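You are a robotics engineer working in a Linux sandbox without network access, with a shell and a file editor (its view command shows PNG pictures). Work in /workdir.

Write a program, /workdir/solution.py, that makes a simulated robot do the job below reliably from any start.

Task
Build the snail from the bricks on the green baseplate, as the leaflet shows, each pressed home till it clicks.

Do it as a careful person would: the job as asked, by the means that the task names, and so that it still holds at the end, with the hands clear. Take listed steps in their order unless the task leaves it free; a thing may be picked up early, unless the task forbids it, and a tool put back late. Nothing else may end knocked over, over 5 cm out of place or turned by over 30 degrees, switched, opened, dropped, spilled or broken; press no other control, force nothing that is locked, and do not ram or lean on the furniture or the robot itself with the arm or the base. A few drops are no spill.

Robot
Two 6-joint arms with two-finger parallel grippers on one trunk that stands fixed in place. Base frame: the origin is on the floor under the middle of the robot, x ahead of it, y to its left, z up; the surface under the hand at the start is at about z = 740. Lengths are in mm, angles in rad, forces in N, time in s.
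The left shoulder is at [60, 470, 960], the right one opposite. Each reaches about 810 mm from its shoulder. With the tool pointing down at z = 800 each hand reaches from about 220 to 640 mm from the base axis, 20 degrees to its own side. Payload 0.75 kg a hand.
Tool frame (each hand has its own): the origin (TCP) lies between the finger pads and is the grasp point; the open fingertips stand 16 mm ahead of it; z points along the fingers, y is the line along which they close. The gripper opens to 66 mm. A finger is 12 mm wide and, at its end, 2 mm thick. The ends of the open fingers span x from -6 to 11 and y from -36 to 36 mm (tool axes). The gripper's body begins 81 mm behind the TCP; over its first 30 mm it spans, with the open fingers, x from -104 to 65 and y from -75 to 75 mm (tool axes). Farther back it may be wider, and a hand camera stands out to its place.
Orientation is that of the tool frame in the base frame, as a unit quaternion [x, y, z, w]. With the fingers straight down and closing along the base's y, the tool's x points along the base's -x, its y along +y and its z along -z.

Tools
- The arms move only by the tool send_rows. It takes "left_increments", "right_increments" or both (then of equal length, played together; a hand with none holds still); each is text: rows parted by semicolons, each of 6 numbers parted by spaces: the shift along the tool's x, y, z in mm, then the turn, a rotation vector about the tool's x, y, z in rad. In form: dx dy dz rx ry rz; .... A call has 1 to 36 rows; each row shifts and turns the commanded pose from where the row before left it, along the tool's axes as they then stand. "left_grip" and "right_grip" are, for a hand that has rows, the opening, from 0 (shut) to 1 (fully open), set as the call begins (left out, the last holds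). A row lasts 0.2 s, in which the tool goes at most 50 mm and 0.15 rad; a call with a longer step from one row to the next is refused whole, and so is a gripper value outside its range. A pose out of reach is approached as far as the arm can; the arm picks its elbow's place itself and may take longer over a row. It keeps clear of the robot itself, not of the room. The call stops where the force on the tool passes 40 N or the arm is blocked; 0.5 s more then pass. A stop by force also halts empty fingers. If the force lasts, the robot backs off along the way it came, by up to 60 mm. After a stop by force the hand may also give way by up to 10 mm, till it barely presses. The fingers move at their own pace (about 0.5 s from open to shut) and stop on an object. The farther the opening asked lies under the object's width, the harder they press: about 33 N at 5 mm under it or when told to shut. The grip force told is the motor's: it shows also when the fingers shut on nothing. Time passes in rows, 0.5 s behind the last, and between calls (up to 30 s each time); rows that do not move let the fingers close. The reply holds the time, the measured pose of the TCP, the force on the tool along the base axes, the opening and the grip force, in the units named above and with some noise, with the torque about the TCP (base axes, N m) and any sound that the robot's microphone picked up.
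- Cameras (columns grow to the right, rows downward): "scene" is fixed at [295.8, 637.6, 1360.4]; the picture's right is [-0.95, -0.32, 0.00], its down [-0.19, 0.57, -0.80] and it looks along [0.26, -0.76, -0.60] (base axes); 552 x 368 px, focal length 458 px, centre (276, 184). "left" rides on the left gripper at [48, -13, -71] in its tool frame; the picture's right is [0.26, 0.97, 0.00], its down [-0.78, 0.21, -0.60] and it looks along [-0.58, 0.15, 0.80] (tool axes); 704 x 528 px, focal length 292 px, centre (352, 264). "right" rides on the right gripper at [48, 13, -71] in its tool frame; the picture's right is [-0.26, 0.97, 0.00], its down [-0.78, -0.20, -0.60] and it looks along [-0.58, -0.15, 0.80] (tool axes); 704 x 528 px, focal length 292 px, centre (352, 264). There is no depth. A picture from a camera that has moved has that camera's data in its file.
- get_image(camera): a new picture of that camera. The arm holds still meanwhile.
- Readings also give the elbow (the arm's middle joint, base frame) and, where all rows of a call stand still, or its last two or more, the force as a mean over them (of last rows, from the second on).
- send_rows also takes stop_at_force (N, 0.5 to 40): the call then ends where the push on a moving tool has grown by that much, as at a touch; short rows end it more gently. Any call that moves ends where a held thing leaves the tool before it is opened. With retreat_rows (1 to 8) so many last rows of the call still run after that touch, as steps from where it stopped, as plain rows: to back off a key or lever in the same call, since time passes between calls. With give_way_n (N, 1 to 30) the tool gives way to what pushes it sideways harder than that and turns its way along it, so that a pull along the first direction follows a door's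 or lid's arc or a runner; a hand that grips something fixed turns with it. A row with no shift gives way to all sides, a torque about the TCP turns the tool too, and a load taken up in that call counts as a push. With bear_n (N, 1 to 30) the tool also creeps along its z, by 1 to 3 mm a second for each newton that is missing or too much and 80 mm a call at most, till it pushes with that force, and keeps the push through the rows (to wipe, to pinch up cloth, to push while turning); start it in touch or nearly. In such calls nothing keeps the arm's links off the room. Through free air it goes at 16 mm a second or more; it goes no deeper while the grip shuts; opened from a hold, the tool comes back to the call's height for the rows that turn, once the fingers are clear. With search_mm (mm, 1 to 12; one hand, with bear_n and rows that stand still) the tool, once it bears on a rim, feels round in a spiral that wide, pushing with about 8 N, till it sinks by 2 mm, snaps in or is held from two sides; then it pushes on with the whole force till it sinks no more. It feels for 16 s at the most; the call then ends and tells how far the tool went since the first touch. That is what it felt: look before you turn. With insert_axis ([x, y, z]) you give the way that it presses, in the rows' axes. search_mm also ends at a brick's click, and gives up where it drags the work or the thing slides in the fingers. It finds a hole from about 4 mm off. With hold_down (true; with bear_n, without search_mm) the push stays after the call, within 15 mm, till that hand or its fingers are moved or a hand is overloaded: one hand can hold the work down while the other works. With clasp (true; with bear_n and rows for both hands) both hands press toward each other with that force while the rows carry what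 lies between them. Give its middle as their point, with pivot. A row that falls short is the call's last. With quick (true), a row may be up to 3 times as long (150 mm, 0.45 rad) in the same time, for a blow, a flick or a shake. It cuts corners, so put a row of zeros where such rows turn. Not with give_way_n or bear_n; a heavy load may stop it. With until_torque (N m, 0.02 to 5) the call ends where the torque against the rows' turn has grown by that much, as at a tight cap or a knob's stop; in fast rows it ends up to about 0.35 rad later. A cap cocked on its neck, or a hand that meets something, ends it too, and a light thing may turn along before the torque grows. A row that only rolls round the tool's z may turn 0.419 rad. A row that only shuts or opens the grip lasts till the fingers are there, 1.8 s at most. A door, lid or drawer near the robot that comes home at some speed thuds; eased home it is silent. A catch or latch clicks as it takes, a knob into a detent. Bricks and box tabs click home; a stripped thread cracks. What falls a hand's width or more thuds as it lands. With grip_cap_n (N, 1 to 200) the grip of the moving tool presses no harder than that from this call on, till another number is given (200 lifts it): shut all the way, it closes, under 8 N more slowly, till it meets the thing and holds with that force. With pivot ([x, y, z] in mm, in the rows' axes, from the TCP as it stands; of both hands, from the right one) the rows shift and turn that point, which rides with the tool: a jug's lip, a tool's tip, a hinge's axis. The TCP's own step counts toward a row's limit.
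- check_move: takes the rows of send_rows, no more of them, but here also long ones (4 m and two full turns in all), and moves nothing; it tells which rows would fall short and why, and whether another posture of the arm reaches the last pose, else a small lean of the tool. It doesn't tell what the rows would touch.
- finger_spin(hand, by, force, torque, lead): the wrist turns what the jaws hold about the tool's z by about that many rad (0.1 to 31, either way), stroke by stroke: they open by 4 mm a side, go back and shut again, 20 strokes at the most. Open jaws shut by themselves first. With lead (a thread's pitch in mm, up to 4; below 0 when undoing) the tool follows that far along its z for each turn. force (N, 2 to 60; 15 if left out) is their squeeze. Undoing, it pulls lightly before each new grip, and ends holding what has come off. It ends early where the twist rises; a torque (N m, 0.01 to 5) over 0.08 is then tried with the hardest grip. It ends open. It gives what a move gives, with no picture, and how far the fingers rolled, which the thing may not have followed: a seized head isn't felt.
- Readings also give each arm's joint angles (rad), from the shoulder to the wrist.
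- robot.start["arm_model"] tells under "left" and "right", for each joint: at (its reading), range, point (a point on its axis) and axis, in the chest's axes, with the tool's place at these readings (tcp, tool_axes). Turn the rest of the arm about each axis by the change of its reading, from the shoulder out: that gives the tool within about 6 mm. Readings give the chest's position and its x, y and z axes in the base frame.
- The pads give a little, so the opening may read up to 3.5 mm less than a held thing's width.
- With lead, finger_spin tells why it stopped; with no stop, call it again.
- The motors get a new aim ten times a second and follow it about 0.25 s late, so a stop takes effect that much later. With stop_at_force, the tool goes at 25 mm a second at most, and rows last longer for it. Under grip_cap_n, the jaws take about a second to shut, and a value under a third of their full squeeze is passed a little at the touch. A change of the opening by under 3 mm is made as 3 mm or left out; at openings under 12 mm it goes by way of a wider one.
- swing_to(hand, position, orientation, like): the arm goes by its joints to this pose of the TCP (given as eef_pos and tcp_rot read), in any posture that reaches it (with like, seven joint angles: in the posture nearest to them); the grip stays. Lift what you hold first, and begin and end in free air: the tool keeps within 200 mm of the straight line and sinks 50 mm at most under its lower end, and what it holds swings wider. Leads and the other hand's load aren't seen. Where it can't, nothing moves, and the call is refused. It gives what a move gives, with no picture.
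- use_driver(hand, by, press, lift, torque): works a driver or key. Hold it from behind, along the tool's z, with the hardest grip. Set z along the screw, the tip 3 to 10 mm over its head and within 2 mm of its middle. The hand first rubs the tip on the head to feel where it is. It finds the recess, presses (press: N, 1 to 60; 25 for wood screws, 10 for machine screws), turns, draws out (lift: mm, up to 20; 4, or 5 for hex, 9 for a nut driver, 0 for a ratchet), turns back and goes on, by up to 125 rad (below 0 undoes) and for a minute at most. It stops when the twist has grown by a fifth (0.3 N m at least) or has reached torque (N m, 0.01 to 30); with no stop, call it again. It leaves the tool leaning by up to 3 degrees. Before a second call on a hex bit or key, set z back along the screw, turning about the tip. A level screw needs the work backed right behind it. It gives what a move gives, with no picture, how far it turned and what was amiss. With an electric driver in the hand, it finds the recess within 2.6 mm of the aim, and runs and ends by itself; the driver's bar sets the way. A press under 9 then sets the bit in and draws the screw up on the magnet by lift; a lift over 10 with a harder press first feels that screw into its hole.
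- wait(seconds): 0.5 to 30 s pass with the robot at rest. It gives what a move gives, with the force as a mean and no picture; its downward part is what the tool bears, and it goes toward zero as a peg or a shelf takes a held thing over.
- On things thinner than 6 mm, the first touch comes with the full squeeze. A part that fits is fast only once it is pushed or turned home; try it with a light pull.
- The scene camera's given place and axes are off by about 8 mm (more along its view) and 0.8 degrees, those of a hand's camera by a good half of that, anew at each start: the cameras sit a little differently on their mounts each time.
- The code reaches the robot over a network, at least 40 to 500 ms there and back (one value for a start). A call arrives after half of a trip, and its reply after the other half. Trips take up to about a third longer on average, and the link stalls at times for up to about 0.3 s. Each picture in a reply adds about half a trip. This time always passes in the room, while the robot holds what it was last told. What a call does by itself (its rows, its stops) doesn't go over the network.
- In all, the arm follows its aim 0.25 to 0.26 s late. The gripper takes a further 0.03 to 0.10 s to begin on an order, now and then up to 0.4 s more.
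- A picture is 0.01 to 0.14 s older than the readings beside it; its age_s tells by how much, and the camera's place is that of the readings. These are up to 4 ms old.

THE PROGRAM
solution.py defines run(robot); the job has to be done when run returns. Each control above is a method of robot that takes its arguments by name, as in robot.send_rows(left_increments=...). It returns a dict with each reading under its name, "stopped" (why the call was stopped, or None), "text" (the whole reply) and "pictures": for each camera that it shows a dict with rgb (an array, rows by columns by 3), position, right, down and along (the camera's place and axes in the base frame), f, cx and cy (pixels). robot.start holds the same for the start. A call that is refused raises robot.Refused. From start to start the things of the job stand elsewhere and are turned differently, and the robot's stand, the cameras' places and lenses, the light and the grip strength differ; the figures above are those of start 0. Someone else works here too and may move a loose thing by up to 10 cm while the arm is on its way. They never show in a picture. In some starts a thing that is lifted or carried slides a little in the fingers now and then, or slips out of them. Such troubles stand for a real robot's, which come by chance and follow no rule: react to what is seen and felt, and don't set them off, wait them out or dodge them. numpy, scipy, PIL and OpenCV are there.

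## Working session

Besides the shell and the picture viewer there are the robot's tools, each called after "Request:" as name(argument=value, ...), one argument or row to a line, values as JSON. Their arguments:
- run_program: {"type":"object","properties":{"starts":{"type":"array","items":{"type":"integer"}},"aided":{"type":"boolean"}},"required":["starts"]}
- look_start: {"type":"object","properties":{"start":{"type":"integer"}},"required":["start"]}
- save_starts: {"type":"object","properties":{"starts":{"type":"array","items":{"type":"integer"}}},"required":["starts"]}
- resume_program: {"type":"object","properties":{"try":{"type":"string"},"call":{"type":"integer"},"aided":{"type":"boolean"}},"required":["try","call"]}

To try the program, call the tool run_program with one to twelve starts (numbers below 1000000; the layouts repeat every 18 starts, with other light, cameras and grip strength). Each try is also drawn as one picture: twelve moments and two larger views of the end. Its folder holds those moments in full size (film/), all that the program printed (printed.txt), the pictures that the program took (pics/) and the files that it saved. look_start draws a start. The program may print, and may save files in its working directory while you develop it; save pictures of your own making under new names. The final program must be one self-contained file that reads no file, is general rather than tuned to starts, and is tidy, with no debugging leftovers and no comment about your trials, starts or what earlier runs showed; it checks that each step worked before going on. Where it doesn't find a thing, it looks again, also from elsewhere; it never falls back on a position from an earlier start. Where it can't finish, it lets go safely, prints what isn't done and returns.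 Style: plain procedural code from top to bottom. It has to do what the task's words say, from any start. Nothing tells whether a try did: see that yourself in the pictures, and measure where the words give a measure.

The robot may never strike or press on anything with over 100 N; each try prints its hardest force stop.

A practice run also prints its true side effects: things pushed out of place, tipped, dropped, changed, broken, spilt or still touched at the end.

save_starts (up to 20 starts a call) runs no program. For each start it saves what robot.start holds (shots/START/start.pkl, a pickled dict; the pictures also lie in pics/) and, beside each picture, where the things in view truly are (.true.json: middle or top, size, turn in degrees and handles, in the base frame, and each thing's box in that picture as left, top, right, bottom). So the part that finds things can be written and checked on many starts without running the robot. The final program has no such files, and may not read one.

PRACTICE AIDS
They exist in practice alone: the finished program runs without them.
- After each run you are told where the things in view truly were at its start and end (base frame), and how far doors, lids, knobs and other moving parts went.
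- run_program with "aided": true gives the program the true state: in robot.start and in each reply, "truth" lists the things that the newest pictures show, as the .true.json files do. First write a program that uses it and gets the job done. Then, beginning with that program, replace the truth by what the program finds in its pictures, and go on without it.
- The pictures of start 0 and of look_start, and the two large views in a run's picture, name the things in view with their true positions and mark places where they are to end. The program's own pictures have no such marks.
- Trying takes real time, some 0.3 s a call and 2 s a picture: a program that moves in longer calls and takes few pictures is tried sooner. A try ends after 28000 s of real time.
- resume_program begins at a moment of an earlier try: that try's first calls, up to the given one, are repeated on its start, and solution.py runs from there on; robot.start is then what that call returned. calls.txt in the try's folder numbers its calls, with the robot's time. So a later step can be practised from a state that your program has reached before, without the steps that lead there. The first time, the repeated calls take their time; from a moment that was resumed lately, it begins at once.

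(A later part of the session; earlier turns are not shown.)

```bash
cd /workdir; cat p3_arm.py; cat dbg.py
```

```text
# ---------------------------------------------------------------- the arms

JOINTS = [0, 1, 3, 4, 5, 6]
WAIST, SHOULDER, ELBOW, ROLL, WRIST, SPIN = range(6)


def make_arm(start, name):
    """An arm's state: its chain, joint angles as read and as aimed, and its camera's mount."""
    model, chest = start['arm_model'][name], np.array(start['chest position'])
    at, limits, point, axis = (np.array(model[key], float)[JOINTS]
                               for key in ('at', 'range', 'point', 'axis'))
    u, _, vt = np.linalg.svd(np.array(model['tool_axes']).T)
    arm = dict(name=name, side=1 if name == 'left' else -1, at=at, limits=limits,
               point=point + chest, axis=axis / norm(axis, axis=1)[:, None],
               home=frame(u @ vt, model['tcp'] + chest), error=np.zeros(6), lag=SAG.copy(),
               way=np.zeros(6), shift=np.zeros(3), held=None, corners=None, parked=False)
    arm['hand_length'] = norm(arm['home'][:3, 3] - arm['point'][WRIST])
    take_reading(arm, start)
    arm['aim'] = arm['q'] + SAG
    mount = inv(forward(arm, arm['q'])[0]) @ camera_pose(start['pictures'][name])
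    arm['given_mount'] = arm['mount'] = frame(mount[:3, :3], [48, -13 * arm['side'], -71])
    return arm


def relocate(arm, shift):
    """Move an arm's model, so that both arms agree on where things are."""
    arm['home'] = flat(*shift) @ arm['home']
    for key in ('point', 'position', 'shift'):
        arm[key] = arm[key] + shift


def forward(arm, q):
    """The tool's pose and Jacobian at these joint angles."""
    pose, axes, points = SAME, np.zeros((6, 3)), np.zeros((6, 3))
    for j, rotation in enumerate(turn(arm['axis'] * (q - arm['at'])[:, None])):
        axes[j], points[j] = pose[:3, :3] @ arm['axis'][j], apply(pose, arm['point'][j])
        pose = pose @ frame(rotation, arm['point'][j] - rotation @ arm['point'][j])
    pose = pose @ arm['home']
    return pose, np.r_[np.cross(axes, pose[:3, 3] - points).T, axes.T]


def solve(arm, goal, q):
    """Joint angles near q that give this pose; else None."""
    for _ in range(30):
        pose, jacobian = forward(arm, q)
        miss = gap(pose, goal)
        if np.abs(miss * [1, 1, 1, 200, 200, 200]).max() < 0.01:
            return q
        step = np.linalg.lstsq(jacobian, miss, rcond=None)[0]
        q = q + step * min(1, 0.4 / np.abs(step).max())
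    return None


def tool(arm):
    """Where the tool truly is, going by the calibration."""
    return forward(arm, arm['q'] + arm['error'])[0]


def outward(arm, point):
    """Direction from the shoulder to a point, as an angle about the vertical."""
    return np.arctan2(*(point[:2] - arm['point'][SHOULDER][:2])[::-1])


def stretch(arm, pose):
    """Distance from the shoulder to the wrist."""
    return norm(pose[:3, 3] - arm['hand_length'] * pose[:3, 2] - arm['point'][SHOULDER])


def posture(arm, pose):
    """Joint readings for a pose, elbow up and away from the limits; else None."""
    if stretch(arm, pose) > 598:
        return None
    waist = outward(arm, pose[:3, 3] - arm['hand_length'] * pose[:3, 2])
    spin = wrapped(waist - yaw_of(pose) - np.pi)
    q = solve(arm, pose, np.array([waist, 0.7, 1.2, 0, 1.1, spin]))
    if q is None:
        return None
    q = wrapped(q - arm['error'])
    free = (q > arm['limits'][:, 0] + 0.04) & (q < arm['limits'][:, 1] - 0.04)
    return q if free.all() and q[WRIST] > 0.2 and abs(q[ROLL]) < 1.5 else None


def within_reach(arm, pose):
    """The pose, drawn toward the shoulder as far as is needed."""
    angle = outward(arm, pose[:3, 3])
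    while stretch(arm, pose) > 592 and norm(pose[:2, 3] - arm['point'][SHOULDER][:2]) > 300:
        pose = flat(-3 * np.cos(angle), -3 * np.sin(angle), 0) @ pose
    return pose


def take_reading(arm, reply):
    name = arm['name']
    pose = frame(Rotation.from_quat(reply[name + '_tcp_rot']).as_matrix(),
                 reply[name + '_eef_pos'] + arm['shift'])
    coarse = np.array(reply[name + '_joint angles'])[JOINTS]
    fine = solve(arm, pose, coarse)
    arm.update(q=coarse if fine is None else fine, position=pose[:3, 3],
               width=reply[name + '_gripper_width'])
    listen(reply)


def listen(reply):
    for sound in re.findall(r'\b(click|pop)\b', reply.get('text', '')):
        world['clicked'] = sound == 'click'
        world['popped'] |= sound == 'pop'
    note_reply(reply)


def anchor(arm):
    """Give the aim as a whole pose, since it drifts over many increments."""
    pose = forward(arm, arm['aim'])[0]
    take_reading(arm, world['robot'].swing_to(
        hand=arm['name'], position=(pose[:3, 3] - arm['shift']).tolist(),
        orientation=Rotation.from_matrix(pose[:3, :3]).as_quat().tolist(),
        like=np.insert(arm['aim'], 2, 0).tolist()))


def send(arm, aims, grip=None, rest=1):
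    """Take the arm through these joint aims. Returns False if the move was stopped."""
    rows, last = [], forward(arm, arm['aim'])[0]
    for before, after in zip([arm['aim'], *aims], aims):
        step = step_of(inv(last) @ forward(arm, after)[0])
        count = int(max(norm(step[:3]) / 44, norm(step[3:]) / 0.135)) + 1
        for aim in np.linspace(before, after, count + 1)[1:]:
            pose = forward(arm, aim)[0]
            rows.append(step_of(inv(last) @ pose))
            last = pose
    rows += [np.zeros(6)] * rest
    for first in range(0, len(rows), 36):
        text = '; '.join(' '.join('%.5f' % value for value in row) for row in rows[first:first + 36])
        order = {arm['name'] + '_increments': text}
        if grip is not None:
            order[arm['name'] + '_grip'] = min(1.0, grip / 66)
        reply = world['robot'].send_rows(**order)
        take_reading(arm, reply)
        if reply['stopped']:
            arm.update(aim=arm['q'].copy(), way=np.zeros(6))
            return False
    if len(aims):
        arm['aim'] = aims[-1].copy()
    return True


def set_grip(arm, width):
    send(arm, [], grip=width, rest=5)


def glide(arm, *goals, step=28, grip=None, touching=False):
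    """Move in straight lines through the goals, leading each joint by its sag and friction."""
    start, last, way, aims = arm['q'], arm['q'], arm['way'], []
    for goal in goals:
        end = posture(arm, goal)
        if end is None:
            raise Setback('a pose is out of reach')
        here, there = forward(arm, start)[0][:3, 3], forward(arm, end)[0][:3, 3]
        change = end - start
        turning = np.abs(change[[WAIST, ROLL, SPIN]]).sum() + abs(change[[SHOULDER, ELBOW, WRIST]].sum())
        count = int(max(norm(there - here) / step, turning / 0.12)) + 1
        for share in np.arange(1, count + 1) / count:
            q = start + share * change
            straight = solve(arm, frame(forward(arm, q)[0][:3, :3], here + share * (there - here)), q)
            if straight is not None and straight[ELBOW] > 0.1 and np.abs(straight - q).max() < 0.6:
                q = straight
            moving = np.abs(q - last) > 0.001
            way, last = np.where(moving, np.sign(q - last), way), np.where(moving, q, last)
            aims.append(q + arm['lag'] + FRICTION * way)
        start = end
    arm.update(way=way, parked=False)
    if not send(arm, aims, grip):
        raise Setback('the arm was stopped')
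    if not touching:
        lag = (arm['lag'] + arm['aim'] - arm['q'] - FRICTION * way) / 2
        arm['lag'] = lag.clip(SAG - 0.02, SAG + 0.02)


def swing_shoulder(arm, rise, force=0.0):
    """Raise or lower the tool by the shoulder alone, so that friction holds the other joints."""
    lever = -forward(arm, arm['q'])[1][2, SHOULDER]
    arm['way'][SHOULDER] = -1 if rise > 0 else 1
    aim = arm['aim'].copy()
    aim[SHOULDER] = ((arm['q'] + arm['lag'] + FRICTION * arm['way'])[SHOULDER]
                     - rise / lever + force * lever / SHOULDER_STIFFNESS)
    return send(arm, np.linspace(arm['aim'], aim, 4)[1:], rest=2)


def sink(arm, height):
    """Go on straight down to a height, which is exact while the joints keep their way."""
    pose, q = tool(arm), arm['q'] + arm['error']
    lower = solve(arm, raised(pose, height - pose[2, 3]), q)
    if lower is None or not send(arm, np.linspace(arm['aim'], arm['aim'] + lower - q, 4)[1:]):
        raise Setback('the arm was stopped')


def ease_off(arm):
    """Stop pushing down, so that the hand does not drop when it opens."""
    aim = arm['aim'].copy()
    aim[SHOULDER] = min(aim[SHOULDER], (arm['q'] + arm['lag'])[SHOULDER])
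    send(arm, [aim], rest=2)


def bear(arm, resting, force):
    """Push straight down by this force more than the resting aim does."""
    levers = -forward(arm, arm['q'])[1][2]
    aim = resting.copy()
    aim[SHOULDER] += force * levers[SHOULDER] / SHOULDER_STIFFNESS
    aim[ELBOW] += force * levers[ELBOW] / ELBOW_STIFFNESS
    return send(arm, np.linspace(arm['aim'], aim, 4)[1:], rest=2)


def landing_miss(arm, goal):
    """How far the tool is over the goal, and by what it would miss it if the shoulder sank."""
    pose, jacobian = forward(arm, arm['q'] + arm['error'])
    miss = gap(pose, goal)
    return -miss[2], miss - jacobian[:, SHOULDER] / jacobian[2, SHOULDER] * miss[2]


def nudge(arm, goal, radius):
    """Inch the waist and wrist till the shoulder alone would land the tool on the goal."""
    joints = [WAIST, WRIST, SPIN]
    for count in range(24):
        height, miss = landing_miss(arm, goal)
        if norm(miss[:2]) + 0.5 * radius * abs(miss[5]) < 0.45 + 0.012 * count or height < 1:
            break
        jacobian = forward(arm, arm['q'] + arm['error'])[1][[0, 1, 5]][:, joints]
        change = np.linalg.solve(jacobian, miss[[0, 1, 5]])
        change *= np.abs(change) * [450, 200, radius] > [0.2, 0.25, 0.15]
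        way = np.where(change == 0, arm['way'][joints], np.sign(change))
        aim = arm['aim'].copy()
        aim[joints] += 0.7 * change + 0.5 * FRICTION[joints] * (way - arm['way'][joints])
        arm['way'][joints] = way
        if not send(arm, [aim]):
            raise Setback('the arm was stopped')
    note('nudge', count, 'h', height, 'miss', miss[:2], np.degrees(miss[3:]))


# ---------------------------------------------------------------- the hand cameras

def look(arm):
    """A new picture from the hand's camera, with the camera's pose."""
    reply = world['robot'].get_image(camera=arm['name'])
    listen(reply)
    picture = reply['pictures'][arm['name']]
    rotation = camera_pose(picture)[:3, :3] @ arm['given_mount'][:3, :3].T
    q = solve(arm, frame(rotation, arm['position']), arm['q'])
    if q is not None:
        arm['q'] = q
    view = dict(make_view(picture), q=arm['q'], width=arm['width'])
    note_look(arm, view)
    return placed_view(arm, view)


def placed_view(arm, view):
    """The view with the pose and the finger mask that the present calibration gives."""
    view['pose'] = forward(arm, view['q'] + arm['error'])[0] @ arm['mount']
    view['mask'] = finger_mask(view, arm['mount'], 18 if arm['mount'] is arm['given_mount'] else 3)
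    return view


def calibrate(arm, sightings):
    """Fit the joints' errors and the camera's mount to the fingertips and to sightings
    (view, pose in the camera's axes, information) of the resting baseplate.

    Returns the baseplate's pose, or None if the sightings disagree.
    """
    first = sightings[0][0]['pose'] @ sightings[0][1]
    spread = np.r_[0.005, 0.012, 0.012, 0.025, 0.025, 0.08, 5, 5, 7, [0.007] * 3, 100, 100, 3, 1]
    floor = np.diag([0.4] * 3 + [0.002] * 3) ** 2
    weights = [np.linalg.cholesky(inv(30 * inv(information) + floor)).T
               for _, _, information in sightings]

    def model(x):
        x = x * spread
        base = flat(first[0, 3] + x[12], first[1, 3] + x[13], TABLE + x[14], yaw_of(first) + x[15])
        return x[:6], moved(x[6:12]) @ arm['given_mount'], base

    def misses(x):
        error, mount, base = model(x)
        tips = project(sightings[0][0], apply(inv(mount), FINGER_CORNERS)) - arm['corners']
        return np.concatenate([x, tips.ravel()] + [
            weight @ step_of(inv(forward(arm, view['q'] + error)[0] @ mount @ local) @ base)
            for (view, local, _), weight in zip(sightings, weights)])

    result = least_squares(misses, np.zeros(16), loss='soft_l1')
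    note('calibrate', arm['name'], len(sightings), 'cost', result.cost, np.degrees(result.x[:6] * spread[:6]), result.x[6:9] * spread[6:9], model(result.x)[2][:3, 3])
    if result.cost > 15 + 2.5 * len(sightings):
        return None
    arm['error'], arm['mount'], base = model(result.x)
    return base




# ---- development only
import time as _time
_D = dict(t=0.0, n=0, calls=0, looks=0, states=[], t0=_time.time())
def _fmt(a):
    if isinstance(a, (float, np.floating)): return '%.2f' % a
    if isinstance(a, np.ndarray): return '[' + ' '.join('%.1f' % v for v in a.ravel()) + ']'
    return str(a)
def note(*a): print('%6.0f c%d' % (_D['t'], _D['calls']), *map(_fmt, a), file=open('out.txt', 'a'))
def note_reply(r):
    _D['t'] = r.get('time_s', _D['t']); _D['calls'] += 1; _D['reply'] = r
    extra = [l for l in r.get('text', '').split('\n') if l and not l.startswith(('left_', 'right_', 'time_s', 'chest', 'stops so far', 'truth')) and 'joints allow' not in l]
    extra = [l for l in extra if l != 'taken']
    if _D['calls'] > 2 and (extra or r.get('stopped')): note('   >>', str(extra)[:260])
def _show(T): return np.r_[T[:3, 3], Rotation.from_matrix(T[:3, :3]).as_euler('xyz', degrees=True)]
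def _draw(view, items, name):
    s = 1.5; img = cv2.resize(view['rgb'][..., ::-1], None, fx=s, fy=s, interpolation=cv2.INTER_CUBIC)
    for pose, parts, others, col in items:
        P, _ = visible_edges(view, pose, parts, others)
        for u, v in project(view, apply(inv(view['pose']) @ pose, P)):
            cv2.circle(img, (int(((u+.5)*s-.5)*16), int(((v+.5)*s-.5)*16)), 10, col, -1, cv2.LINE_AA, 4)
    cv2.imwrite('d_%03d_%s.jpg' % (_D['n'], name), img, [1, 80]); _D['n'] += 1
def note_work(arm, view, piece, pose, others=()):
    m = rate(view, pose, [(piece['shape'], SAME)], others)[0]
    held = _show(frame(np.diag([-1, 1, -1])) @ arm['held']['place'])[[0, 1, 2, 4]] if arm['held'] else 'left'
    note('   d%d k%d rel' % (_D['n'], _D['looks'] - 1), _show(inv(world['base'] @ piece['place']) @ pose), 'base', _show(world['base'])[[0, 1, 2, 5]], 'held', held, rate(view, world['base'], built_parts(), [(piece['shape'], pose)])[0], m, 'SLID' if _D.pop('slid', 0) else '')
    _draw(view, [(world['base'], built_parts(), [(piece['shape'], pose)], (255, 0, 255)), (pose, [(piece['shape'], SAME)], others, (255, 255, 0))], 'p%d' % len(world['built']))
def note_loose():
    note('loose', len(world['loose']), '; '.join('%s %s %.0f,%.0f' % (b['colour'], b['shape']['kind'], *b['pose'][:2, 3]) for b in sorted(world['loose'], key=lambda b: b['colour'])), 'base', _show(world['base'])[[0, 1, 5]])
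def note_map():
    im = np.dstack([world['bare']*120, world['room'].clip(0, 60)*4, world['beyond'].clip(0, 60)*4]).astype(np.uint8)
    im = cv2.resize(im, None, fx=3, fy=3, interpolation=cv2.INTER_NEAREST)
    for shape, pose in obstacles():
        cv2.polylines(im, [cv2.convexHull(((apply(pose, shape['hull'])[:, :2]-MAP_CORNER[:2])/MAP_CELL*3+1).astype(np.int32))], True, (255, 255, 255))
    cv2.imwrite('map.png', im)

def note_slid(flag): _D['slid'] = flag
def note_force(force): _D['force'] = force
def note_look(arm, view):
    import pickle
    w = {k: v for k, v in world.items() if k not in ('robot', 'bare', 'room', 'beyond', 'built')}
    strip = lambda b: dict(b, shape=b['shape']['kind'])
    w['loose'] = [strip(b) for b in w['loose']]
    for n in ('left', 'right'): w[n] = dict(w[n], held=w[n]['held'] and strip(w[n]['held']), given=w[n]['mount'] is w[n]['given_mount'])
    with open('states.pkl', 'ab') as f: pickle.dump(dict(world=w, nbuilt=len(world['built']), arm=arm['name'], t=_D['t'], q=view['q'], width=view['width'], truth=_D['reply'].get('truth')), f)
    _D['looks'] += 1
_run = run
def run(robot):
    try: _run(robot)
    finally: note('END real', _time.time() - _D['t0'], 'cpu', _time.process_time(), 'looks', _D['looks'])
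```

```bash
cd /workdir; sed -n 1,480p p4_job.py
```

```text
# ---------------------------------------------------------------- what stands where

MAP_CORNER, MAP_CELL, MAP_SIZE = np.array([160.0, -720.0, TABLE]), 5.0, (130, 240)
# Ways to look along the table: how far ahead, how high and how much turned the hand is.
VANTAGES = [(450, 180, 0), (350, 170, -0.2), (540, 150, 0.4), (440, 130, -0.5)]


def built_parts():
    return [(SHAPES['base'], SAME)] + [(piece['shape'], piece['place']) for piece in world['built']]


def obstacles(apart_from=None):
    """Shape and pose of all that stands on the table."""
    return ([(brick['shape'], brick['pose']) for brick in world['loose'] if brick is not apart_from]
            + [(shape, world['base'] @ place) for shape, place in built_parts()])


def clearance(points, things):
    return min(distance_to(shape, pose, points).min() for shape, pose in things)


def map_value(name, points):
    cells = np.round((points[:, :2] - MAP_CORNER[:2]) / MAP_CELL).astype(int)
    i, j = cells.clip(0, np.array(MAP_SIZE) - 1).T
    return world[name][j, i]


def map_table():
    """From the bare table seen so far: the room to its bounds, and the depth past its far ones."""
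    covered = np.zeros(MAP_SIZE[::-1], np.uint8)
    for shape, pose in obstacles():
        cells = (apply(pose, shape['hull'])[:, :2] - MAP_CORNER[:2]) / MAP_CELL
        cv2.fillConvexPoly(covered, cv2.convexHull(cells.round().astype(np.int32)), 1)
    known = morph(world['bare'] | morph(covered, cv2.MORPH_DILATE, 5), cv2.MORPH_CLOSE, 3)
    table = largest_part(morph(morph(known, cv2.MORPH_CLOSE, 11), cv2.MORPH_OPEN, 5))
    open_air = np.maximum.accumulate(table[:, ::-1], axis=1)[:, ::-1]
    world['room'] = MAP_CELL * cv2.distanceTransform(np.uint8(table & known), cv2.DIST_L2, 3)
    world['beyond'] = MAP_CELL * cv2.distanceTransform(np.uint8(~open_air), cv2.DIST_L2, 3)
    note_map()


def overhang(points):
    """How far the points reach past the bare table, toward what may stand behind it."""
    return max(0, (map_value('beyond', points) - 0.2 * (points[:, 2] - TABLE)).max())


def bricks_in(view, surface):
    """The loose bricks in a picture; after a mishap, those that are missing may lie anyhow."""
    work = [(shape, world['base'] @ place) for shape, place in built_parts()]
    shown = np.zeros(view['mask'].shape, int)
    for piece in world['built']:
        shown[silhouette(view, piece['shape'], world['base'] @ piece['place'])] = 1 + COLOURS.index(piece['colour'])
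    found, taken = [], np.zeros_like(view['mask'])
    for number, colour in enumerate(COLOURS, 1):
        kinds = {piece['shape']['kind'] for piece in world['fallen'] if piece['colour'] == colour}
        ignored = morph(shown == number, cv2.MORPH_DILATE, 7) if kinds else morph(shown > 0, cv2.MORPH_DILATE, 15)
        for brick in find_bricks(view, surface, colour, ignored | taken, [SHAPES[kind] for kind in sorted(kinds)], work):
            taken |= morph(silhouette(view, brick['shape'], brick['pose']), cv2.MORPH_DILATE, 7)
            if brick['floor'] > TABLE or distance_to(*work[0], np.c_[[middle_of(brick)[:2]], TABLE + 4])[0] > 4:
                found.append(brick)
    return found


def scan(view):
    """Bring the list of loose bricks up to date with a picture. Returns those seen in it."""
    surface = surfaces(view)
    bare, seen = seen_from_above(view, surface['table'], MAP_CORNER, 1 / MAP_CELL, MAP_SIZE)
    j, i = np.mgrid[:MAP_SIZE[1], :MAP_SIZE[0]]
    eye = (view['pose'][:3, 3] - MAP_CORNER) / MAP_CELL
    world['bare'] |= seen & (bare > 0.5) & (np.hypot(i - eye[0], j - eye[1]) < 1.5 * eye[2])
    found, loose = bricks_in(view, surface), []
    for brick in world['loose']:
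        area = silhouette(view, brick['shape'], brick['pose'])
        middle = brick['pose'][None, :3, 3]
        in_sight = pixels(view, middle)[1][0] and norm(middle - view['pose'][:3, 3]) < 350
        if not (in_sight and surface['table'][area & ~view['mask']].mean() > 0.8):
            loose.append(brick)
    for brick in found:
        rivals = [other for other in loose if same_spot(brick, other)]
        if all(brick['grade'] > 0.8 * other['grade'] for other in rivals):
            loose = [other for other in loose if not same_spot(brick, other)] + [brick]
    world['loose'] = loose
    note_scan(view, found)
    return found


def middle_of(brick):
    return apply(brick['pose'], np.array([0, 0, brick['shape']['height'] / 2]))


def same_spot(brick, other):
    apart = norm((middle_of(brick) - middle_of(other))[:2])
    if brick['colour'] == other['colour']:
        return apart < max(24, brick['shape']['b'] + other['shape']['b'] - 2)
    return apart < 0.7 * (brick['shape']['b'] + other['shape']['b'])


def same_sort(brick, other):
    return brick['colour'] == other['colour'] and brick['shape'] is other['shape']


def forget(brick):
    world['loose'] = [other for other in world['loose'] if other is not brick]


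# ---------------------------------------------------------------- getting about

def travel(arm, goal, grip=None):
    """Go to a pose over whatever stands on the way."""
    start = tool(arm)
    line = np.linspace(start[:3, 3], goal[:3, 3], 20) * [1, 1, 0] + [0, 0, TABLE]
    top, leaning = TABLE + SHAPES['2x2']['top'], max(norm(pose[:2, 2]) for pose in (start, goal))
    for shape, place in built_parts() if world['base'] is not None else []:
        pose = world['base'] @ place
        if distance_to(shape, frame(pose[:3, :3], [*pose[:2, 3], TABLE]), line).min() < 85 + 150 * leaning:
            top = max(top, pose[2, 3] + shape['top'])
    height = top + 42 + 40 * leaning
    way = [within_reach(arm, raised(pose, height - pose[2, 3]))
           for pose in (start, goal) if pose[2, 3] < height - 5]
    glide(arm, *way, goal, grip=grip)


def park(arm):
    if not arm['parked']:
        now = tool(arm)
        rest = pointing([330, 400 * arm['side'], 960], -arm['side'] * 0.5)
        glide(arm, within_reach(arm, raised(now, max(0, 890 - now[2, 3]))), rest)
        arm['parked'] = True


def call_on(name):
    """The arm of that name, with the other one out of its way."""
    park(world['left' if name == 'right' else 'right'])
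    return world[name]


def overlook(arm, point, height, swing=0.0):
    """Look down on a point, with the camera facing outward but for the swing."""
    pose = pointing([point[0], point[1], TABLE + height], outward(arm, point) + swing)
    travel(arm, within_reach(arm, pose @ flat(height / 6, 0, 0)), grip=66)
    return look(arm)


def sight_baseplate(view, others=()):
    """Find the baseplate anywhere in a picture: its pose and information matrix, or None."""
    parts, guesses = built_parts(), []
    pose = find_baseplate(view)
    if pose is not None:
        guesses = [(guess, 0.35) for guess in alike_poses(SHAPES['base'], pose)
                   if world['built'] or np.cos(yaw_of(guess) - world['heading']) >= 0]
    if world['base'] is not None:
        guesses.append((track(view, world['base'], parts, others)[0], 0.6))
    best, found = 0, None
    for guess, enough in guesses:
        pose, information = fit(view, guess, parts, others, slack=(50, 0.3))
        match, evidence = rate(view, pose, parts, others)
        if match > enough and evidence > best:
            best, found = evidence, (pose, information)
    if found:
        world['heading'] = yaw_of(found[0])
    return found


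def calibrate_on_baseplate(arm, views):
    """Calibrate on these views and on more from round the baseplate. Returns the latter."""
    vantages = [(160, 0.6), (140, -0.6)]
    for _ in range(3):
        sightings, more = [], []

        def write_down(view):
            found = sight_baseplate(view)
            if found:
                sightings.append((view, inv(view['pose']) @ found[0], found[1]))
                world['base'] = flat(*found[0][:2, 3], TABLE, yaw_of(found[0]))

        for view in views:
            write_down(view)
        if world['base'] is None:
            raise Setback('the baseplate is not seen')
        for height, swing in vantages:
            more.append(overlook(arm, world['base'][:3, 3], height, swing))
            write_down(more[-1])
        base = calibrate(arm, sightings) if len(sightings) > 2 else None
        if base is not None:
            world['base'] = base
            return more
        views, vantages = [], [(190, 0), (160, 0.8), (160, -0.8), (130, 0.3), (130, -0.3)]
    raise Setback('the camera could not be calibrated')


def sweep(arm, x, height, swing):
    """Pictures from along the arm's side of the table."""
    views = []
    for y in range(-470, 0, 90) if arm['side'] < 0 else range(400, 0, -90):
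        lean = -0.15 if abs(y) > 100 else 0.05
        pose = pointing([x, y, TABLE + height], -arm['side'] * (1.31 + swing), lean)
        travel(arm, within_reach(arm, pose), grip=66)
        views.append(look(arm))
    return views


def survey(x, height, swing):
    """Look over the whole table with both hands; the first time, calibrate them too."""
    for brick in world['loose']:
        brick['grade'] = 0
    for name in ('right', 'left'):
        arm = call_on(name)
        views = sweep(arm, x, height, swing)
        if arm['mount'] is arm['given_mount']:
            arm['corners'] = finger_corners(views, arm['mount'])
            known = world['base']
            views += calibrate_on_baseplate(arm, views)
            if name == 'left' and norm(gap(world['base'], known)[:2]) < 32:
                relocate(arm, gap(world['base'], known)[:3] * [1, 1, 0])
                world['base'] = known
        for view in views:
            scan(placed_view(arm, view))
    map_table()
    note_loose()


def refind_baseplate(arm):
    """Look for the baseplate round where it last was."""
    for height, swing in ((150, 0), (200, 0.5), (200, -0.5), (240, 0)):
        view = overlook(arm, world['base'][:3, 3], height, swing)
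        found = sight_baseplate(view)
        if found:
            world['base'] = found[0]
            scan(view)
            return
    raise Setback('the baseplate is not seen')


# ---------------------------------------------------------------- picking and putting

WIDEST = 56
# The hand's lean on taking a brick and on letting it go, to turn it onto another face.
TURNING_LEANS = [(0.78, -0.72), (-0.72, 0.78), (0.78, -0.45), (-0.45, 0.78), (0.62, -0.55), (-0.55, 0.62)]


def grasp_on(shape, yaw, lean=0.0, higher=0.0):
    """The tool's pose in a piece's axes, and the width between the fingers."""
    a, b, sin, cos = shape['a'], shape['b'], abs(np.sin(yaw)), abs(np.cos(yaw))
    slope = shape['kind'] == 'slope'
    tips = 0 if shape['height'] < BRICK or (slope and sin > cos) else 6 + higher
    tips = max(tips, 10 * (shape['kind'] == 'round'))
    middle = [-3 * slope * cos, 0, tips + 6 * (np.cos(lean) + np.sin(lean))]
    width = min(2 * (b * cos + a * sin), (2 * b + 13 * sin) / max(cos, 0.1))
    return pointing(middle, yaw, lean) @ flat(0, 0, 6 - TIP), width


def awkwardness(arm, pose, width, things):
    """A cost for having the open hand at a pose; infinite where it cannot be."""
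    q = posture(arm, pose)
    if q is None or stretch(arm, raised(pose, 45)) > 596 or abs(q[SPIN]) > 2.9:
        return np.inf
    points = apply(pose, hand_points(width + 16))
    room = clearance(points, things)
    if room < 0.5:
        return np.inf
    return (8 * max(0, 7 - room) + 2 * overhang(points) + 3 * abs(q[SPIN]) + 10 * abs(q[ROLL])
            + max(0, stretch(arm, pose) - 570) + 60 * norm(pose[:2, 2]))


def grasp_options(arm, brick, grasps):
    """The ways to take a brick, the easiest first: cost, its pose, the grasp and the width."""
    options, things = [], obstacles(apart_from=brick)
    for pose in alike_poses(brick['shape'], brick['pose']):
        for grasp, width, extra in grasps:
            cost = extra + awkwardness(arm, pose @ grasp, width, things)
            if cost < np.inf and width < WIDEST:
                options.append((cost, pose, grasp, width))
    return sorted(options, key=lambda option: option[0])


def hand_yaw(piece):
    """The hand faces the snail's head; for the round bricks, which stand abreast, across it."""
    across = np.pi / 2 if piece['shape']['kind'] == 'round' else 0
    return across - yaw_of(piece['place'])


def building_grasp(brick, piece):
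    """The way for the right hand to take a brick for that piece's place; else None."""
    options = grasp_options(world['right'], brick, [(*grasp_on(piece['shape'], hand_yaw(piece)), 0)])
    return options[0] if options and options[0][0] < 70 else None


def holds(arm):
    return arm['held'] is not None and arm['width'] > arm['held']['narrowest']


def close_on(arm, brick, pose, grasp, width):
    """Go down round a brick and shut the hand on it."""
    goal, shape = pose @ grasp, brick['shape']
    for leeway in (2.5, 3.5, 5):
        glide(arm, raised(goal, 24), step=10, grip=width + 18)
        glide(arm, raised(goal, 6), step=5)
        sink(arm, goal[2, 3] - (2 if shape['height'] < BRICK else 0))
        miss = gap(tool(arm), goal)
        if norm(miss[:2]) < leeway and miss[2] > -3.5:
            break
        note('regrasp', miss[:3], arm['lag'] * 1000)
        glide(arm, raised(goal, 24), step=10)
        anchor(arm)
    else:
        raise Setback('the fingers did not get round the brick')
    set_grip(arm, 0)
    place = inv(tool(arm)) @ pose
    place[1, 3] = 0
    world['fallen'].append(brick)
    arm['held'] = dict(colour=brick['colour'], shape=shape, place=place, higher=0,
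                       narrowest=min(width, 2 * shape['b']) - 7)
    note('grasp miss', miss[:3], 'width', arm['width'])
    if not holds(arm) or arm['width'] > width + 3:
        arm['held'] = None
        raise Setback('the brick is not well in the hand')


def let_go(arm):
    arm['held'] = None
    ease_off(arm)
    set_grip(arm, arm['width'] + 13)


def find_again(view, brick):
    """The brick as a picture from close by shows it near its last place; else None."""
    forget(brick)
    there = [seen for seen in scan(view) if norm(middle_of(seen) - middle_of(brick)) < 25]
    if there:
        return next((seen for seen in there if same_sort(seen, brick)), None)
    if not brick['astray']:
        pose = best_pose(view, brick['shape'], SAME, np.r_[brick['pose'][:2, 3], TABLE], (18, 18))
        note('by edges', rate(view, pose, [(brick['shape'], SAME)])[0])
        if rate(view, pose, [(brick['shape'], SAME)])[0] > 0.68:
            world['loose'].append(dict(brick, pose=levelled(pose)))
            return world['loose'][-1]
    return None


def pick(arm, brick, option):
    """Make sure of a brick from close by and lift it. Returns False if another grasp is due."""
    cost, expected, grasp, width = option
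    travel(arm, raised(expected @ grasp, 45), grip=66)
    anchor(arm)
    seen = find_again(look(arm), brick)
    if seen is None:
        raise Setback('the brick is not where it was')
    change = min((gap(expected, pose) for pose in alike_poses(seen['shape'], seen['pose'])),
                 key=lambda change: norm(change[3:]))
    spin = 0 if seen['shape']['kind'] == 'round' and not seen['astray'] else change[5]
    pose = frame(turn([0, 0, spin]) @ expected[:3, :3], expected[:3, 3] + change[:3])
    note('pick', arm['name'], seen['colour'], seen['shape']['kind'], pose[:3, 3], 'off', change, 'lean', norm(grasp[:2, 2]), 'cost', cost, 'ASTRAY' * seen['astray'])
    if seen['astray'] != brick['astray'] or norm(change[3:5]) > 0.3:
        return False
    if (norm(change[:3]) + 30 * abs(spin) > 1.5
            and awkwardness(arm, pose @ grasp, width, obstacles(seen)) > cost + 40):
        return False
    close_on(arm, seen, pose, grasp, width)
    forget(seen)
    glide(arm, within_reach(arm, raised(tool(arm), 42)), step=12)
    if not holds(arm):
        raise Setback('the brick slipped out')
    return True


def put(arm, pose):
    """Set the held brick down on the table, leave it and see how it lies."""
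    held = arm['held']
    goal = pose @ inv(held['place'])
    travel(arm, raised(goal, 40))
    if not holds(arm):
        raise Setback('the brick slipped out')
    glide(arm, raised(goal, 8), step=8)
    sink(arm, goal[2, 3] - 1.5)
    let_go(arm)
    world['loose'].append(dict(colour=held['colour'], shape=held['shape'], pose=pose, grade=0,
                               astray=pose[2, 2] < 0.9, floor=TABLE))
    glide(arm, within_reach(arm, raised(goal, 45)), step=12)


def free_spots(shape, things):
    """Points of the table with room for a brick and the fingers."""
    spots = grid(np.arange(240, 680, 12), np.arange(-560, 400, 12), [TABLE])[:, :3, 3]
    spots = spots[map_value('room', spots) > shape['radius'] + 14]
    for other, pose in things:
        spots = spots[distance_to(other, pose, spots) > shape['radius'] + 20]
    return spots


def put_option(arm, brick, grasp, width, spots, suits):
    """The easiest spot that suits and the brick's pose there, with a cost; else None."""
    things, best = obstacles(apart_from=brick), None
    shoulder = arm['point'][SHOULDER]
    reach = norm(spots[:, :2] - shoulder[:2], axis=1) - arm['hand_length'] * norm(grasp[:2, 2])
    spots = spots[(reach > 280) & (reach < 585)]
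    spots = spots[np.argsort(norm(spots - brick['pose'][:3, 3], axis=1))]
    for spot in np.r_[spots[:16], spots[16::max(1, len(spots) // 24)]]:
        cost = 0.05 * norm(spot - brick['pose'][:3, 3])
        for swing in (0, 0.6, -0.6, 1.5, -1.5):
            pose = flat(*spot, outward(arm, spot) + swing - yaw_of(grasp) + np.pi)
            total = cost + awkwardness(arm, pose @ grasp, width, things)
            if total < (best[0] if best else np.inf) and suits(pose):
                best = total, pose
    return best


def ways_to_take(brick):
    """The easiest grasp for each hand and each lean: arm, option and the hand's pose on letting go."""
    shape, ways = brick['shape'], []
    sides = np.arange(0, 2 * np.pi / shape['alike'] - 0.01, np.pi / 2)
    manners = [(0, 0, 0), (0, 6, 25), (0.3, 0, 25), (-0.3, 0, 25), (0.6, 0, 50), (-0.6, 0, 50)]
    for lean in (0, 0.15, 0.3, 0.45, 0.6, 0.7):
        grasps = [(*grasp_on(shape, side + askew, lean, higher),
                   extra + 40 * (shape['kind'] == 'slope') * abs(np.sin(side)))
                  for side in sides for askew, higher, extra in manners[:2 if shape['alike'] > 4 else 6]]
        ways += [(arm, option, option[2]) for arm in (world['right'], world['left'])
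                 for option in grasp_options(arm, brick, grasps)[:1]]
    return ways


def ways_to_take_fallen(brick, leans, askews=(0,)):
    """As ways_to_take, for a brick that lies anyhow; leans pairs those on taking and on letting go.

    Ways that turn the brick are given only if they bring it nearer to upright.
    """
    shape, pose, things, ways = brick['shape'], brick['pose'], obstacles(apart_from=brick), []
    hull = apply(pose, shape['hull'])
    middle = apply(pose, np.array([0, 0, 5 if shape['kind'] == 'slope' else shape['height'] / 2]))
    sides = [np.arctan2(axis[1], axis[0]) + side for axis in pose[:3, :3].T if abs(axis[2]) < 0.45
             for side in (-np.pi / 2, np.pi / 2)]
    too_long = abs(pose[2, 1]) > 0.7 and 2 * shape['a'] > WIDEST
    for side, askew, (lean, release_lean) in itertools.product(sides, askews, leans):
        lowest = max(brick['floor'], hull[:, 2].min()) + 2 + 6 * (np.cos(lean) + abs(np.sin(lean)))
        hand = pointing([*middle[:2], max(middle[2], lowest)], side + askew, lean) @ flat(0, 0, 6 - TIP)
        width = 2 * np.abs((hull - middle) @ hand[:3, 1]).max()
        release = pointing([0, 0, 0], 0, release_lean)
        after = release @ inv(hand) @ pose
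        bottom = np.r_[apply(after, shape['hull']), apply(release, hand_points(width))][:, 2].min()
        release = flat(*-middle_of(dict(brick, pose=after))[:2], 1 - bottom) @ release
        if width < WIDEST and (lean == release_lean or too_long or after[2, 2] > pose[2, 2] + 0.3):
            for arm in (world['right'], world['left']):
                cost = awkwardness(arm, hand, width, things) + 80 * abs(askew)
                cost += 200 * (1.5 - abs(lean - release_lean)) * (lean != release_lean)
                if cost < np.inf:
                    ways.append((arm, (cost, pose, inv(pose) @ hand, width), release))
    return ways


def shift_brick(brick, spots, suits=lambda pose: True, ways=None):
    """Carry a brick to one of the spots with either hand. Returns False if there is no way."""
    if ways is None:
        leans = [(lean, lean) for lean in (0, 0.3, -0.3, 0.6, -0.6)]
        ways = ways_to_take_fallen(brick, leans, span(0.5, 0.25)) if brick['astray'] else ways_to_take(brick)
    plans = []
    for arm, option, release in sorted(ways, key=lambda way: way[1][0])[:16]:
        if all(option[0] < plan[0] for plan in plans):
            lying = release @ inv(option[2])
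            target = put_option(arm, brick, release, option[3], spots, lambda foot: suits(foot @ lying))
            if target:
                plans.append((option[0] + target[0], arm['name'], option, target[1] @ lying))
    if not plans:
        return False
    _, name, option, pose = min(plans, key=lambda plan: plan[0])
    arm = call_on(name)
    note('shift', name, brick['colour'], brick['shape']['kind'], brick['pose'][:3, 3], 'to', pose[:3, 3], 'up', brick['pose'][2, 2], pose[2, 2])
    if pick(arm, brick, option):
        put(arm, pose)
        if brick['astray']:
            scan(overlook(arm, pose[:3, 3], 110))
    return True


def set_right(brick):
    """Do one step toward having a fallen brick upright on the table."""
    spots, upright = free_spots(brick['shape'], obstacles(apart_from=brick)), brick['pose'][2, 2] > 0.8

    def can_be_turned(pose):
        brick_pose, brick_floor = brick['pose'], brick['floor']
        brick.update(pose=pose, floor=TABLE)
        ways = ways_to_take_fallen(brick, TURNING_LEANS[:2])
```

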